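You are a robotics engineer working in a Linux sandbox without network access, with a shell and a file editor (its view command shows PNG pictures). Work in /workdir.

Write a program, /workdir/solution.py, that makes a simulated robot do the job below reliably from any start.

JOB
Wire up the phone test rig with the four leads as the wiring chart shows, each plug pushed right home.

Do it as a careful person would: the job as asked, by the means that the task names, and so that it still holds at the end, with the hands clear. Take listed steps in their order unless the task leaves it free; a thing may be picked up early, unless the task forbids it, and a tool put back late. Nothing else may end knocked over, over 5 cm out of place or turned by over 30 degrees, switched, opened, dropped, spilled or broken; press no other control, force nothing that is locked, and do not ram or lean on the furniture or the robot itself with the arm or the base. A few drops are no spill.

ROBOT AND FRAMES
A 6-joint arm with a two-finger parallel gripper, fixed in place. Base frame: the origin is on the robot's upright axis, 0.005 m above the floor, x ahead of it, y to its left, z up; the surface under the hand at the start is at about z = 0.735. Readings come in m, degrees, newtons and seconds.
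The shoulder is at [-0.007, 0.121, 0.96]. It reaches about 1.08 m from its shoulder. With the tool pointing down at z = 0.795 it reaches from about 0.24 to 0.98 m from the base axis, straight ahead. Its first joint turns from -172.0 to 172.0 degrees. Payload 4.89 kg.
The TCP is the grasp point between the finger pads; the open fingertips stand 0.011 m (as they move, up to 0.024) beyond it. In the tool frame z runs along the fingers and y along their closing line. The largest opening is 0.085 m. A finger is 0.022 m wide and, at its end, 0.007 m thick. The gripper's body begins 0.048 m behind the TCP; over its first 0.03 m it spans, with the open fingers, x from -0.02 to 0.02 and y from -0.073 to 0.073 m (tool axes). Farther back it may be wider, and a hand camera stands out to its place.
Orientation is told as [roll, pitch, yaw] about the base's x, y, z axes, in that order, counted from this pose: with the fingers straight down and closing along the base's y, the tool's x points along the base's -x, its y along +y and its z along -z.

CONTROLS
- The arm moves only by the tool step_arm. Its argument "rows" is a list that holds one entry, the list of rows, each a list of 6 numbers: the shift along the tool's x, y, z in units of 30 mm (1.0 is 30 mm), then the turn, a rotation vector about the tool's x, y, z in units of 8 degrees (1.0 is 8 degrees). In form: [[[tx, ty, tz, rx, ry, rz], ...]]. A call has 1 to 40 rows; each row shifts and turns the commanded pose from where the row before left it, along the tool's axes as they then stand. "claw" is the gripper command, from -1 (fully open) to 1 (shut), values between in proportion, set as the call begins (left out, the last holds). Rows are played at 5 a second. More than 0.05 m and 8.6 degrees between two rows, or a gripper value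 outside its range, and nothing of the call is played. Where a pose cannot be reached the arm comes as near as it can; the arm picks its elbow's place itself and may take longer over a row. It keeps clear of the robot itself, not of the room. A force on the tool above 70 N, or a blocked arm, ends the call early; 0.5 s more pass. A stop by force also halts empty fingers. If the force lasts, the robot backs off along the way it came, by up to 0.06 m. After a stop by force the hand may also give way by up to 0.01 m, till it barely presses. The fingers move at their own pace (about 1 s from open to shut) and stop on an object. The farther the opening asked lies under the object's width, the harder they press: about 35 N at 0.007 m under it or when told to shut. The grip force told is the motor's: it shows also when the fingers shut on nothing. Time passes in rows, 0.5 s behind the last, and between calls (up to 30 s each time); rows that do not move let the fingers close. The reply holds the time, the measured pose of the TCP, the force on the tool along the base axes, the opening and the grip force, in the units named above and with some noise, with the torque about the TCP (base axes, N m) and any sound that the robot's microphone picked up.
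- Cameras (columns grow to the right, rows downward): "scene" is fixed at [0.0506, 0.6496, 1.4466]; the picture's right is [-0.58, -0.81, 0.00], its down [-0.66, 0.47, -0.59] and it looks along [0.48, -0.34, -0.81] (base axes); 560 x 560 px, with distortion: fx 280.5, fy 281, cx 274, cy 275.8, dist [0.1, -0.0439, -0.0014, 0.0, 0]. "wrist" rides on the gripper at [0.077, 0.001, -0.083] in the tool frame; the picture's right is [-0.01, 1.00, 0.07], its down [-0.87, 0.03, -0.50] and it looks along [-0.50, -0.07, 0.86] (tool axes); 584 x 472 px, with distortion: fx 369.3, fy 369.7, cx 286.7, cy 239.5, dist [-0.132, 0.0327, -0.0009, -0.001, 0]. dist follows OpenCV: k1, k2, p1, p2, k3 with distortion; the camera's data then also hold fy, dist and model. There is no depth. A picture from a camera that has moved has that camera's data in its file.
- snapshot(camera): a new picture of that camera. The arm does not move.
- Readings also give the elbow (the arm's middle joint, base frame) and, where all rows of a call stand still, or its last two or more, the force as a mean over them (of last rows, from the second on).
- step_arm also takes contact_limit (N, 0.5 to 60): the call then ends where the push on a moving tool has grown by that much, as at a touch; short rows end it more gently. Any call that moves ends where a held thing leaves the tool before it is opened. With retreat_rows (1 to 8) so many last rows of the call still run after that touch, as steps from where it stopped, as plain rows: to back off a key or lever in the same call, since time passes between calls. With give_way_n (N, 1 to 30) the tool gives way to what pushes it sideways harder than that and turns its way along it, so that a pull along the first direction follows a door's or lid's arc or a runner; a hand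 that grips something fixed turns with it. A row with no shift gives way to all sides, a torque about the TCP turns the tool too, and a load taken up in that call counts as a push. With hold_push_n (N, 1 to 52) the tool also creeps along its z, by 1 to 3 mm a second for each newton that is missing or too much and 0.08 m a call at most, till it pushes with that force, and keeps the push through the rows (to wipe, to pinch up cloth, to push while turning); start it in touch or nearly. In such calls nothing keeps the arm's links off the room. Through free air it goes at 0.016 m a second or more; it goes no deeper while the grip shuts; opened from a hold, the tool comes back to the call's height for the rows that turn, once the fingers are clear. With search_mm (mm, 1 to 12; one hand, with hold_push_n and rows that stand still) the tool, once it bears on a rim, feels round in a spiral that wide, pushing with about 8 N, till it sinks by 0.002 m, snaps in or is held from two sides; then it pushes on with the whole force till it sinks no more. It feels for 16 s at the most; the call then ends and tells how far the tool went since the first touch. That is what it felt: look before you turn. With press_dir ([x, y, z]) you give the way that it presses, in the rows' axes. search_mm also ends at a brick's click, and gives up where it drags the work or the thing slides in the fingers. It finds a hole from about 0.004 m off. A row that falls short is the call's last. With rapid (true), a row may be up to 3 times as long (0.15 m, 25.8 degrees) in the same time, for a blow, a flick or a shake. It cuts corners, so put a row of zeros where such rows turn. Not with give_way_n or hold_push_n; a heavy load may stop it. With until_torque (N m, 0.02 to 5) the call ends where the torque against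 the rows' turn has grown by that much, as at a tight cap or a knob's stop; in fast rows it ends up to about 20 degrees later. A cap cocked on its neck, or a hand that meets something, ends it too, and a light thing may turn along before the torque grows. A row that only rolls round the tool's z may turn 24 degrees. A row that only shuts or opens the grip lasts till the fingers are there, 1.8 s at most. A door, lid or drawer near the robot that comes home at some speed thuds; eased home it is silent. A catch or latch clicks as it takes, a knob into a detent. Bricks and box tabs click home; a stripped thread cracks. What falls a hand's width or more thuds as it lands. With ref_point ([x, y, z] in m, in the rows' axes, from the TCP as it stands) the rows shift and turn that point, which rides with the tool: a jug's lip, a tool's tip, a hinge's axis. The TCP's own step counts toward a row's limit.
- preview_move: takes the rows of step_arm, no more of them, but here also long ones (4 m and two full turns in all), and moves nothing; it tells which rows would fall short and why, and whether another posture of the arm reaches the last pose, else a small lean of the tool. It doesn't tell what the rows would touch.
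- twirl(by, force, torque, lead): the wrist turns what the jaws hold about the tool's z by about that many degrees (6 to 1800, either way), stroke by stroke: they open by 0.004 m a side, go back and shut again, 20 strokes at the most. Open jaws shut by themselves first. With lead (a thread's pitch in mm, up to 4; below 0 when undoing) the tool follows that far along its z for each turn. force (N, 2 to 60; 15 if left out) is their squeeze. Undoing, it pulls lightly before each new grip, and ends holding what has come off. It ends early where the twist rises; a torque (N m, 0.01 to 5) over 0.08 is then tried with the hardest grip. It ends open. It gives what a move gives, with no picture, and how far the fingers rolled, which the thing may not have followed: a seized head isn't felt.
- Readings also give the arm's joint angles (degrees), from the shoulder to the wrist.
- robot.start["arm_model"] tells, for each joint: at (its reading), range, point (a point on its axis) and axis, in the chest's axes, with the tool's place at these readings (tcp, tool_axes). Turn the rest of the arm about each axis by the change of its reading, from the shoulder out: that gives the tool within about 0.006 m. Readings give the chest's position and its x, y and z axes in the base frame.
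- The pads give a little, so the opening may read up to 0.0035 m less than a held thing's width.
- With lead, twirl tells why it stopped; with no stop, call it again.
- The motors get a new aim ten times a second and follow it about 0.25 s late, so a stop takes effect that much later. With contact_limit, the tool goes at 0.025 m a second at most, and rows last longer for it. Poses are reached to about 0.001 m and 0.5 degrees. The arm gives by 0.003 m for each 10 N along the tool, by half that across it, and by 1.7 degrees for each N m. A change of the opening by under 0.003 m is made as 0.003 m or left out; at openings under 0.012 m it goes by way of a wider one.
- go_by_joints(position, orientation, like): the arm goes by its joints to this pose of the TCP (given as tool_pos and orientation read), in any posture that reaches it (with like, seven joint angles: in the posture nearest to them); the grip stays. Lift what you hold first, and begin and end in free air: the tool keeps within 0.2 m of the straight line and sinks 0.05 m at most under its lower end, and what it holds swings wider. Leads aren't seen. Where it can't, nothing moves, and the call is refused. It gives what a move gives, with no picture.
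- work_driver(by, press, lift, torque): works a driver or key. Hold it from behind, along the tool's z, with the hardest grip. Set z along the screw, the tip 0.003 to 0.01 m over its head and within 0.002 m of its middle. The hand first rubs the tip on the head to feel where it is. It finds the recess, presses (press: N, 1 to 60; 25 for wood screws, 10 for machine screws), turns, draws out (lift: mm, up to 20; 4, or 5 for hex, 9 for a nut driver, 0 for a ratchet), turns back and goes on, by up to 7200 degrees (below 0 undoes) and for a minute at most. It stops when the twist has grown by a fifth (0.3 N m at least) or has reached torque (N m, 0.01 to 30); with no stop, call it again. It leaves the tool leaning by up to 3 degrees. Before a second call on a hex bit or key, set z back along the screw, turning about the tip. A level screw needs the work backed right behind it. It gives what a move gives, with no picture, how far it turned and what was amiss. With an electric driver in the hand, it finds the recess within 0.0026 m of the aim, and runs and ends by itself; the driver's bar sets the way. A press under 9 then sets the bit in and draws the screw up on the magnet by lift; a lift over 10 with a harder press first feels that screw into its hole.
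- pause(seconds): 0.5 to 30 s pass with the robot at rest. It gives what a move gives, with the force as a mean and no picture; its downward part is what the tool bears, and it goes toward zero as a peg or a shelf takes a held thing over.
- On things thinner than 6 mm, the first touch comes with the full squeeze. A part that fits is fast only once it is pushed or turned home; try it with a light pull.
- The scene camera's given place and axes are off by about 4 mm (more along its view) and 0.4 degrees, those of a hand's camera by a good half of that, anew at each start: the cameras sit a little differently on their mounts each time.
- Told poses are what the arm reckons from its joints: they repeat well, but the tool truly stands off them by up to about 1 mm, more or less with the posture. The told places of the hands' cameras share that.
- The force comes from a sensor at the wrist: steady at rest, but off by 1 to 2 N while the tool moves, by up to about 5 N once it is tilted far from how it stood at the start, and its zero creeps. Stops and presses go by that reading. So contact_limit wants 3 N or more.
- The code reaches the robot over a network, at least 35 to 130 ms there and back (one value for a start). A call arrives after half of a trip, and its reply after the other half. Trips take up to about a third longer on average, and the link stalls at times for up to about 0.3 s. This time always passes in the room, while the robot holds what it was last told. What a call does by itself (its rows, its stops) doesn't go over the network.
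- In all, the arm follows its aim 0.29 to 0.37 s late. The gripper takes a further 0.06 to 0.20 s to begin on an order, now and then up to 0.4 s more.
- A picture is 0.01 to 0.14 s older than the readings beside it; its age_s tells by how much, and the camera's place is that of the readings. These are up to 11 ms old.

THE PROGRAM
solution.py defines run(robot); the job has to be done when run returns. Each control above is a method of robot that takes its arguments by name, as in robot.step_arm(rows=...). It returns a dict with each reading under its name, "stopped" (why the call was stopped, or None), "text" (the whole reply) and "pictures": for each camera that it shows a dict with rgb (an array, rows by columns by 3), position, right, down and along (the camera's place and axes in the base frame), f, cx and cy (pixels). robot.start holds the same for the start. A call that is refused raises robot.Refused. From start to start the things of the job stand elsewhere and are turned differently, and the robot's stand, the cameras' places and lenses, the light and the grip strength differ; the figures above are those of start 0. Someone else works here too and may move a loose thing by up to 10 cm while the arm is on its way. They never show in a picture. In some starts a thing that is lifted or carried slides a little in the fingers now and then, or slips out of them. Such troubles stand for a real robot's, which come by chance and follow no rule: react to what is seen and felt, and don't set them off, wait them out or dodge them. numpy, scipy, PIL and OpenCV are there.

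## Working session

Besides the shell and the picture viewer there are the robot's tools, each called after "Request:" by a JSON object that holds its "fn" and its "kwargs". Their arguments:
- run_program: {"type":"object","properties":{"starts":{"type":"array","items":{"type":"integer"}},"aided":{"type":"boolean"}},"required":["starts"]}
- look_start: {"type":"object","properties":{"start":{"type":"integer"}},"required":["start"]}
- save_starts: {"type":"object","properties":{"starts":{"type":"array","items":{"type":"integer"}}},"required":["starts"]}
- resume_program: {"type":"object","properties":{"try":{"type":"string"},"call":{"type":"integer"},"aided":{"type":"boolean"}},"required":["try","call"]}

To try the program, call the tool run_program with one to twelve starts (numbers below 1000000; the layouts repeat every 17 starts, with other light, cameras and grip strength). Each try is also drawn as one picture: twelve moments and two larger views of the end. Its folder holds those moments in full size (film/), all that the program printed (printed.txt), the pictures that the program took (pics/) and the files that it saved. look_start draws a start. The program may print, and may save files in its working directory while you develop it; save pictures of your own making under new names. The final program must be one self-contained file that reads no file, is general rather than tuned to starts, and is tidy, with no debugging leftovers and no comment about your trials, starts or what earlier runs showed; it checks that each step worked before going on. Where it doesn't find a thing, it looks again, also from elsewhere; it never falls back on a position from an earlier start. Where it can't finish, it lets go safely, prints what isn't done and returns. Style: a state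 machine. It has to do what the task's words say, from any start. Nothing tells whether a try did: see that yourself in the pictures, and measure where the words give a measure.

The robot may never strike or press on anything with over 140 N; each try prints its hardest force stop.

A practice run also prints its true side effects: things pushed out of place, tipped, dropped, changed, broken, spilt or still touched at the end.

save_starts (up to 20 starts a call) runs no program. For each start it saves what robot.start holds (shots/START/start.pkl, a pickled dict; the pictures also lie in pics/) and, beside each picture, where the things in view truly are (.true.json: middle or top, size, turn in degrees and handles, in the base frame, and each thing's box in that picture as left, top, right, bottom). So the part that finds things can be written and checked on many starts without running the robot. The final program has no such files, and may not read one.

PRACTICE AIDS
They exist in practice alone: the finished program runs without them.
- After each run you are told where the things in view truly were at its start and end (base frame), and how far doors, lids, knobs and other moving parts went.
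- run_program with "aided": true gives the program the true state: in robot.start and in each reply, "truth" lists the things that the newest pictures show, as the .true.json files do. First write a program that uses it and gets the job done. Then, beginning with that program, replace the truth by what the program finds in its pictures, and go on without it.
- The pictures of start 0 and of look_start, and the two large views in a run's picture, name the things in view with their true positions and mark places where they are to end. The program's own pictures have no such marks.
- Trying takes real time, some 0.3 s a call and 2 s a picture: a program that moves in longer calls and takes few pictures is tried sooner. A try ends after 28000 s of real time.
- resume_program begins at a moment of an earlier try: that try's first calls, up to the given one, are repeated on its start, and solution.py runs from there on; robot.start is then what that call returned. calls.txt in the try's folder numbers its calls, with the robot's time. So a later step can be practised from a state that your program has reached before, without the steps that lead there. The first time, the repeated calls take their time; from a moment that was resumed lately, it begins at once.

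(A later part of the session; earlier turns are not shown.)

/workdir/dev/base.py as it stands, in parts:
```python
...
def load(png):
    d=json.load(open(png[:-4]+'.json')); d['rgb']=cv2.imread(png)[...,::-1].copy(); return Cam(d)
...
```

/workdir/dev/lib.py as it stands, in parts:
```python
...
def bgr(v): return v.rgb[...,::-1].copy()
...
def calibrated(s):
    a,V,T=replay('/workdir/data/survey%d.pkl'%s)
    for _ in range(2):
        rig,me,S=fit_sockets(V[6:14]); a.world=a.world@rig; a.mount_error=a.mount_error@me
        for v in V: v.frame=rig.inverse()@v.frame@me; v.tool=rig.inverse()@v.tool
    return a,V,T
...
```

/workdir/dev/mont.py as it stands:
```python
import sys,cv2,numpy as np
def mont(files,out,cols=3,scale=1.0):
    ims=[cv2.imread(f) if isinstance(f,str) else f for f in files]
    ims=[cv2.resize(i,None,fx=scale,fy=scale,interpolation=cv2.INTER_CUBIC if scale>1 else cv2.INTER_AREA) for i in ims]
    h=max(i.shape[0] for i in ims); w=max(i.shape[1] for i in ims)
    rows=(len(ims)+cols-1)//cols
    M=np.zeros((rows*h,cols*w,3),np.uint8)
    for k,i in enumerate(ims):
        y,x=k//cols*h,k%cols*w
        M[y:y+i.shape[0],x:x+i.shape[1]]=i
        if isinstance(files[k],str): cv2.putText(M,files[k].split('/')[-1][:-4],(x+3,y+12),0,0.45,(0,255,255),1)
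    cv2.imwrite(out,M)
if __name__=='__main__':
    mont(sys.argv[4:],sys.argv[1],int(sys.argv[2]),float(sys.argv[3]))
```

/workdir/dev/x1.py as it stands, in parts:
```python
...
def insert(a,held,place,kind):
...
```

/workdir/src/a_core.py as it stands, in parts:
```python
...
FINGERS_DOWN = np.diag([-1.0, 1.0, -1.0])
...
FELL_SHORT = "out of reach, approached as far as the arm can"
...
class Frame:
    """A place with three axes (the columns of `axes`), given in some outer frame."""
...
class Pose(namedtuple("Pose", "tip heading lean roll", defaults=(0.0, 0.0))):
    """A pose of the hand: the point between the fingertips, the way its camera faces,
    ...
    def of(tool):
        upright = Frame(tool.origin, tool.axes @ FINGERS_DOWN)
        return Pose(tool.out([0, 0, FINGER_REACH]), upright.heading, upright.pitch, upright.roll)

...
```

View /workdir/v/a.png

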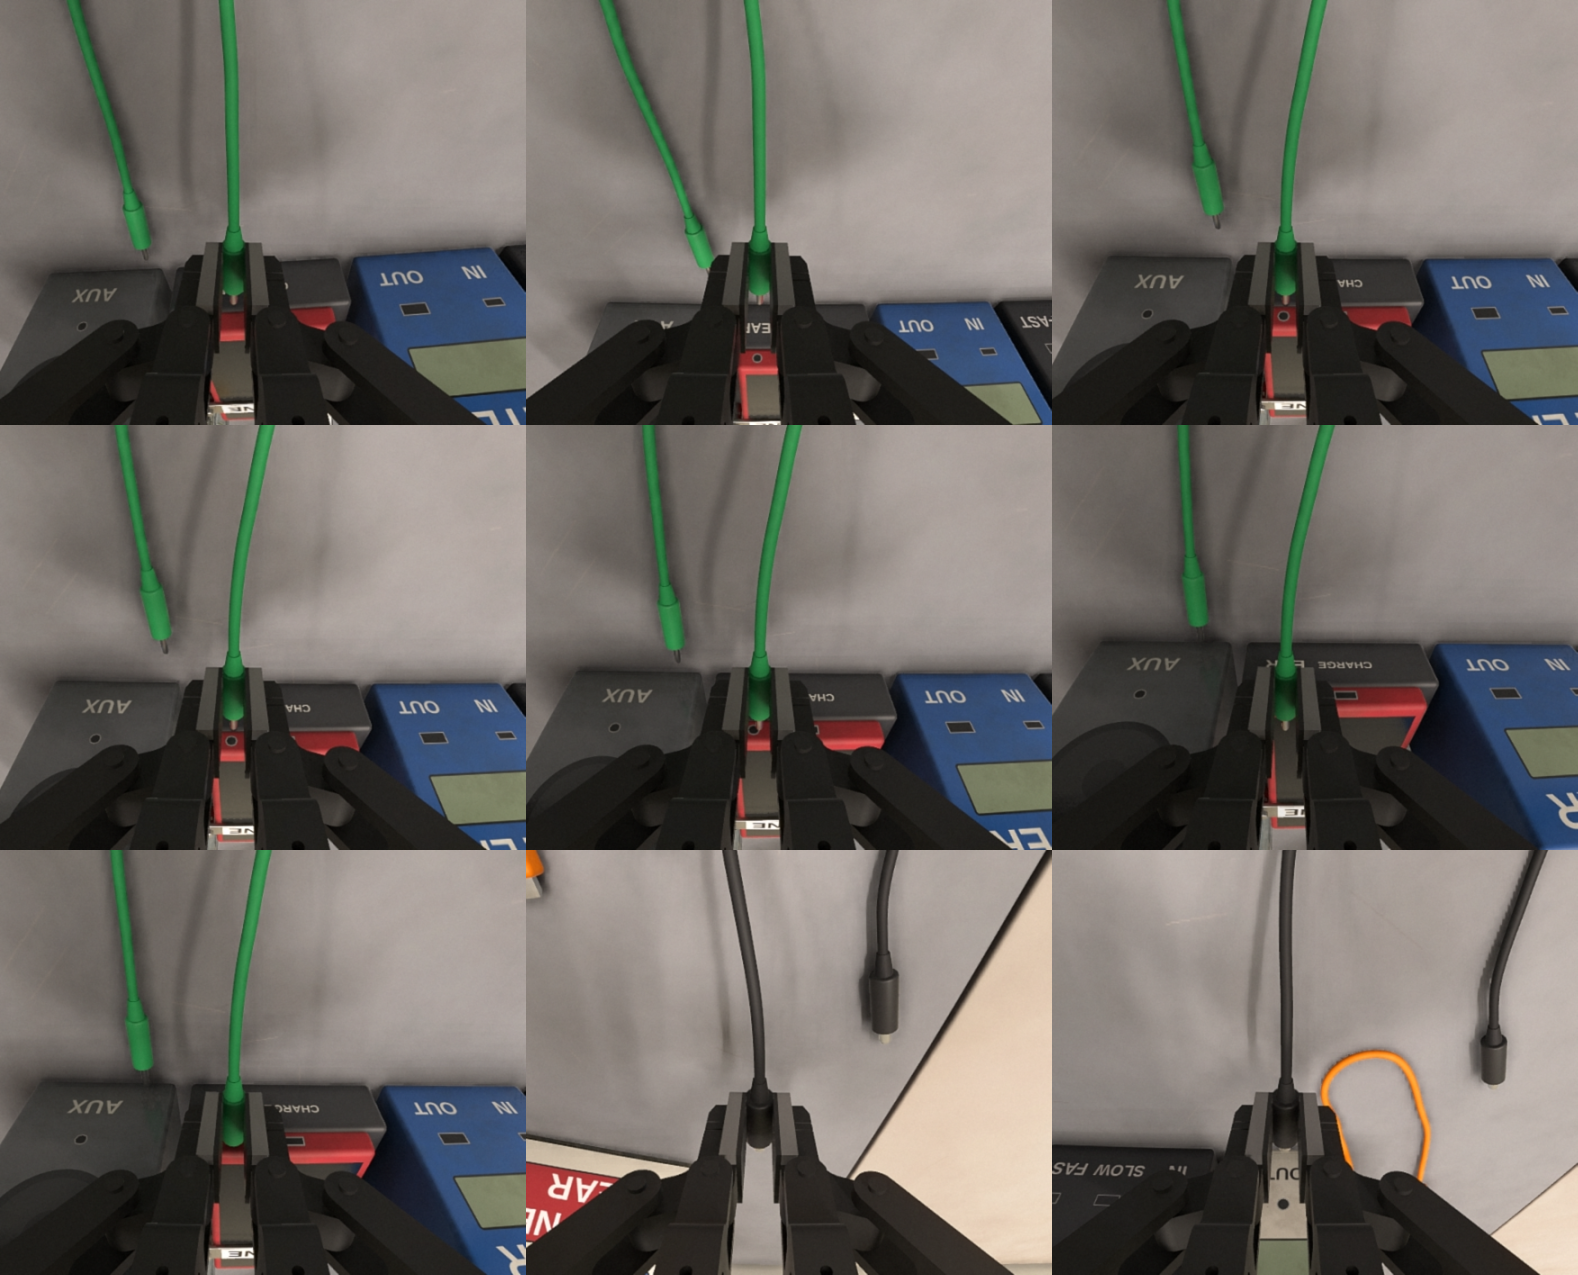

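```bash
cd /workdir && cat > /tmp/h.py <<'E'
import sys; sys.path.insert(0,'dev')
from lib import *
def meas(r): return Frame(r['tool_pos'],Rotation.from_euler('xyz',r['orientation'],degrees=True).as_matrix()@FINGERS_DOWN)
def sim(log,hyp,dec):
    aim=meas(log[0][2]); m=aim; E=[]
    for n,kw,r in log[1:]:
        if n!='step_arm':
            continue
        rows=np.array(kw['rows'][0]); 
        if dec: rows=rows.round(dec)
        R=m.axes if hyp=='meas' else aim.axes; p=aim.origin.copy(); Rc=aim.axes
        for w in rows:
            d=Rotation.from_rotvec(w[3:]*8,degrees=True).as_matrix()
            if hyp=='rotfirst': R=R@d; p=p+R@w[:3]*.03
            else: p=p+R@w[:3]*.03; R=R@d
            Rc=Rc@d
        aim=Frame(p,Rc); m=meas(r)
        if r['stopped'] or FELL_SHORT in r or 'search_mm' in kw: aim=m; E.append(None); continue
        E.append((np.r_[(m.origin-aim.origin)*1000,Rotation.from_matrix(m.axes@aim.axes.T).as_rotvec(degrees=True)],np.linalg.norm(r['force']),len(rows),np.linalg.norm(rows[:,:3].sum(0))*30))
    return E
logs=[pickle.load(open(f,'rb')) for f in sorted(glob.glob('runs/0[01]*/log.pkl')) if f>'runs/008']
for hyp in('cmd','meas','rotfirst'):
  for dec in (0,2,3,4):
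    E=[e[0] for l in logs for e in sim(l,hyp,dec) if e and e[1]<2]
    print(hyp,dec,np.median(np.linalg.norm(np.array(E)[:,:3],axis=1)).round(2),np.median(np.linalg.norm(np.array(E)[:,3:],axis=1)).round(2))
for e in sim(logs[-1],'cmd',3)[:62]: print(None if e is None else (e[0].round(1).tolist(),round(e[1]),e[2],round(e[3])))
E
python3 /tmp/h.py
```

```text
cmd 0 1.35 0.3
cmd 2 3.2 0.51
cmd 3 1.3 0.3
cmd 4 1.35 0.3
meas 0 1.71 0.3
meas 2 3.11 0.51
meas 3 1.62 0.3
meas 4 1.7 0.3
rotfirst 0 18.89 0.3
rotfirst 2 18.54 0.51
rotfirst 3 18.98 0.3
rotfirst 4 18.9 0.3
([0.2, -0.1, 0.5, 0.2, 0.1, -0.1], 1, 10, 275)
([-0.4, -0.5, 0.4, -0.2, 0.1, -0.0], 2, 7, 218)
([-0.4, -0.2, 0.3, -0.0, -0.1, 0.1], 1, 4, 108)
([-0.3, -0.4, 0.3, -0.1, -0.1, 0.1], 2, 4, 35)
([0.3, -0.5, 0.5, -0.3, -0.1, -0.2], 1, 7, 67)
([-0.1, -0.3, 0.9, -0.1, -0.3, 0.1], 1, 4, 56)
([0.1, -0.6, 0.3, 0.2, -0.1, 0.0], 1, 4, 25)
([0.1, -0.4, 0.9, -0.2, -0.1, 0.1], 1, 4, 78)
([0.2, -0.2, 0.5, -0.1, -0.1, -0.2], 1, 7, 67)
([-0.2, -0.8, 0.2, -0.1, 0.1, -0.2], 1, 4, 40)
([0.1, -0.8, 0.1, 0.1, 0.2, 0.0], 1, 14, 312)
([0.5, -0.6, 0.8, 0.0, 0.1, -0.1], 0, 4, 43)
([0.5, -0.6, 1.0, -0.0, 0.0, 0.0], 1, 2, 60)
([0.2, -0.9, 0.6, -0.3, -0.1, -0.1], 0, 2, 32)
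([0.3, -0.8, -0.0, -0.2, -0.1, -0.1], 1, 3, 28)
None
([-0.2, -0.5, -0.6, 0.2, 0.2, -0.0], 0, 1, 2)
([-0.7, 0.3, -0.5, 0.2, 0.2, -0.0], 1, 1, 0)
([-1.1, 0.1, -0.0, 0.2, 0.2, -0.0], 1, 4, 35)
([-0.5, -0.4, -0.6, -0.1, 0.1, 0.2], 1, 5, 46)
([-0.6, 0.2, -0.2, 0.2, -0.3, 0.0], 1, 5, 48)
([-0.8, -0.1, -0.1, 0.3, -0.4, 0.1], 1, 6, 9)
([-1.0, -0.4, -0.4, 0.2, -0.4, -0.1], 3, 10, 6)
([-0.9, -0.3, -0.2, 0.1, -0.0, 0.0], 1, 4, 7)
([-0.4, -0.3, -0.2, 0.0, 0.1, 0.0], 1, 4, 1)
([-1.3, -0.7, -0.5, 0.0, 0.1, -0.1], 5, 10, 6)
([-0.4, -0.3, 0.0, 0.2, -0.2, 0.0], 1, 4, 7)
([-0.2, -0.4, 0.1, 0.2, -0.2, 0.0], 1, 4, 2)
([-0.2, -0.3, 0.5, 0.2, -0.2, 0.0], 1, 10, 6)
([-1.0, -0.9, -0.1, 0.2, -0.2, 0.0], 1, 4, 7)
([-1.1, -0.9, -0.0, 0.2, -0.2, 0.0], 1, 4, 3)
([-2.1, -1.5, 0.3, 0.0, 0.1, 0.0], 7, 10, 6)
([-1.1, -0.8, 0.1, 0.2, -0.2, 0.0], 1, 4, 7)
([-0.8, -0.6, -0.1, 0.2, -0.2, 0.0], 1, 4, 4)
([-1.0, -0.7, 0.8, 0.2, -0.2, 0.0], 1, 10, 6)
([-0.8, -0.8, 0.8, 0.2, -0.2, 0.0], 1, 4, 7)
([-0.7, -0.7, 0.5, 0.2, -0.2, 0.0], 1, 5, 5)
([-2.2, -1.5, 0.8, 0.0, 0.1, 0.0], 7, 10, 6)
([-1.3, -1.1, 0.3, 0.2, -0.2, 0.0], 1, 4, 7)
([-1.0, -0.9, 0.7, 0.2, -0.2, 0.0], 1, 5, 6)
([-1.1, -1.0, 1.1, 0.2, -0.1, 0.0], 3, 10, 6)
([-0.6, -0.6, 1.1, 0.2, -0.2, 0.0], 1, 4, 7)
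([-1.1, -0.6, 0.8, 0.2, -0.2, 0.0], 1, 4, 3)
([-1.4, -0.8, 0.5, 0.1, -0.0, 0.0], 4, 10, 6)
([-1.0, -0.7, 0.7, 0.2, -0.2, 0.0], 1, 4, 7)
([-0.8, -0.8, 0.6, 0.2, -0.2, 0.0], 1, 4, 2)
([-1.3, -1.2, 0.3, 0.0, -0.1, -0.1], 4, 10, 6)
([-1.3, -0.1, 0.3, 0.2, -0.2, 0.0], 1, 4, 7)
([-1.8, -0.3, 0.3, 0.2, -0.2, 0.0], 1, 4, 3)
([-1.7, -1.6, 0.8, 0.1, -0.0, 0.0], 5, 10, 6)
([-1.2, -0.4, 1.0, 0.2, -0.2, 0.0], 1, 4, 7)
([-1.3, -0.5, 0.7, 0.2, -0.2, 0.0], 1, 4, 4)
([-2.0, -1.1, 0.9, 0.2, -0.1, 0.0], 4, 10, 6)
([-1.4, -1.0, 0.9, 0.2, -0.2, 0.0], 1, 4, 7)
([-1.1, -0.5, 0.9, 0.2, -0.2, 0.0], 1, 5, 5)
([-1.7, -1.0, 1.0, 0.1, -0.0, 0.0], 3, 10, 6)
([-1.7, -1.2, 1.0, 0.2, -0.2, 0.0], 1, 4, 7)
([-0.7, -0.8, 1.7, 0.2, -0.2, 0.0], 1, 5, 6)
([-1.5, -1.1, 1.8, 0.2, -0.1, 0.0], 4, 10, 6)
([-1.1, -1.2, 1.3, 0.2, -0.2, 0.0], 1, 4, 7)
([-1.5, -1.1, 1.1, 0.2, -0.2, 0.0], 1, 5, 5)
None
```

```bash
cd /workdir && cat dev/exp.py | tail -30; cat dev/t_ch.py; python3 - <<'E'
import sys; sys.path.insert(0,'dev')
from lib import *
a,V,T=calibrated(7)
print(a.hand_length,a.wrist_link,a.side_offset,a.upper_arm,a.forearm)
for v in V[:6]: print(Pose.of(v.tool))
mont([bgr(v) for v in V[:6]],'v/a.png',3,0.8)
E
```

```text
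import numpy as np
Z=np.array([0,0,1.])
def unit(h): return np.array([np.cos(np.radians(h)),np.sin(np.radians(h)),0])
def claw(w): return float(1-2*w/0.085)
def show(tag,a):
    r=a.last
    extra=[l for l in r['text'].split('\n') if l.split(':')[0] not in ('t','tool_pos','orientation','force','wrist_torque','gripper_width','grasp_force','joint angles','elbow',"joints allow a turn about the tool's z of",'chest position','chest axes')]
    print(tag,r['t'],r['tool_pos'],'err',np.round((np.array(r['tool_pos'])-a.p)*1000,1),r['orientation'],'F',r['force'],'T',r['wrist_torque'],r['gripper_width'],r['grasp_force'],r['stopped'],extra)
def tip(p,R): return (np.array(p)-0.024*R[:,2],R)
def plugs(r,name): return [(t['centre'],t['yaw'],t['tilt'],t['foot_top_z']) for t in r['truth'] if name in t['name'] and 'plug' in t['name']]
from lib import *
ims=[]
for s,c in ((0,'scene'),(26,'scene'),(21,'scene'),(8,'wrist')):
    a,V,T=replay('data/survey%d.pkl'%(s%17)); t=[t for t in T if 'chart' in t['name']][0]
    F=Frame(t['centre'],turn(t['yaw'])); W,D,H=t['size']; v=View(shot(s)['pictures'][c])
    x,y=np.meshgrid(np.linspace(-.55,.55,551),np.linspace(1.05,-.05,441))
    P=F.out(np.stack([x*W,-D/2+y*D*0.96,-H/2+y*H],-1))
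    im=cv2.remap(bgr(v),v.project(P).astype(np.float32),None,cv2.INTER_CUBIC)
    for k in range(11): cv2.line(im,(25+50*k,0),(25+50*k,12),(0,0,255)); cv2.line(im,(0,20+40*k),(22,20+40*k),(0,0,255))
    cv2.rectangle(im,(25,20),(525,420),(0,0,255)); ims.append(im)
mont(ims,'v/a.png',2,1)
0.2420906317954748 0.100057154271759 0.13399722999999997 0.4249924592040137 0.39205720239936487
Pose(tip=array([ 0.2052, -0.1598,  0.2901]), heading=90.13274704878222, lean=7.854906176181866, roll=0.08292773291442605)
Pose(tip=array([ 0.2105, -0.2382,  0.317 ]), heading=90.36595754906261, lean=0.16027636113800683, roll=-0.10487004755097364)
Pose(tip=array([-0.1513, -0.1014,  0.3166]), heading=90.376256338767, lean=-0.015690281960413277, roll=-0.03453107505385876)
Pose(tip=array([-0.0026,  0.1199,  0.3167]), heading=0.19440919493219286, lean=-0.0032532082950030086, roll=-0.14613722593656853)
Pose(tip=array([0.4402, 0.11  , 0.3169]), heading=-179.42253428856648, lean=0.15561118390934822, roll=-0.0012860196885641452)
Pose(tip=array([ 0.5683, -0.0956,  0.3173]), heading=90.18692278981679, lean=0.1138972259421225, roll=-0.20099057789327007)
```

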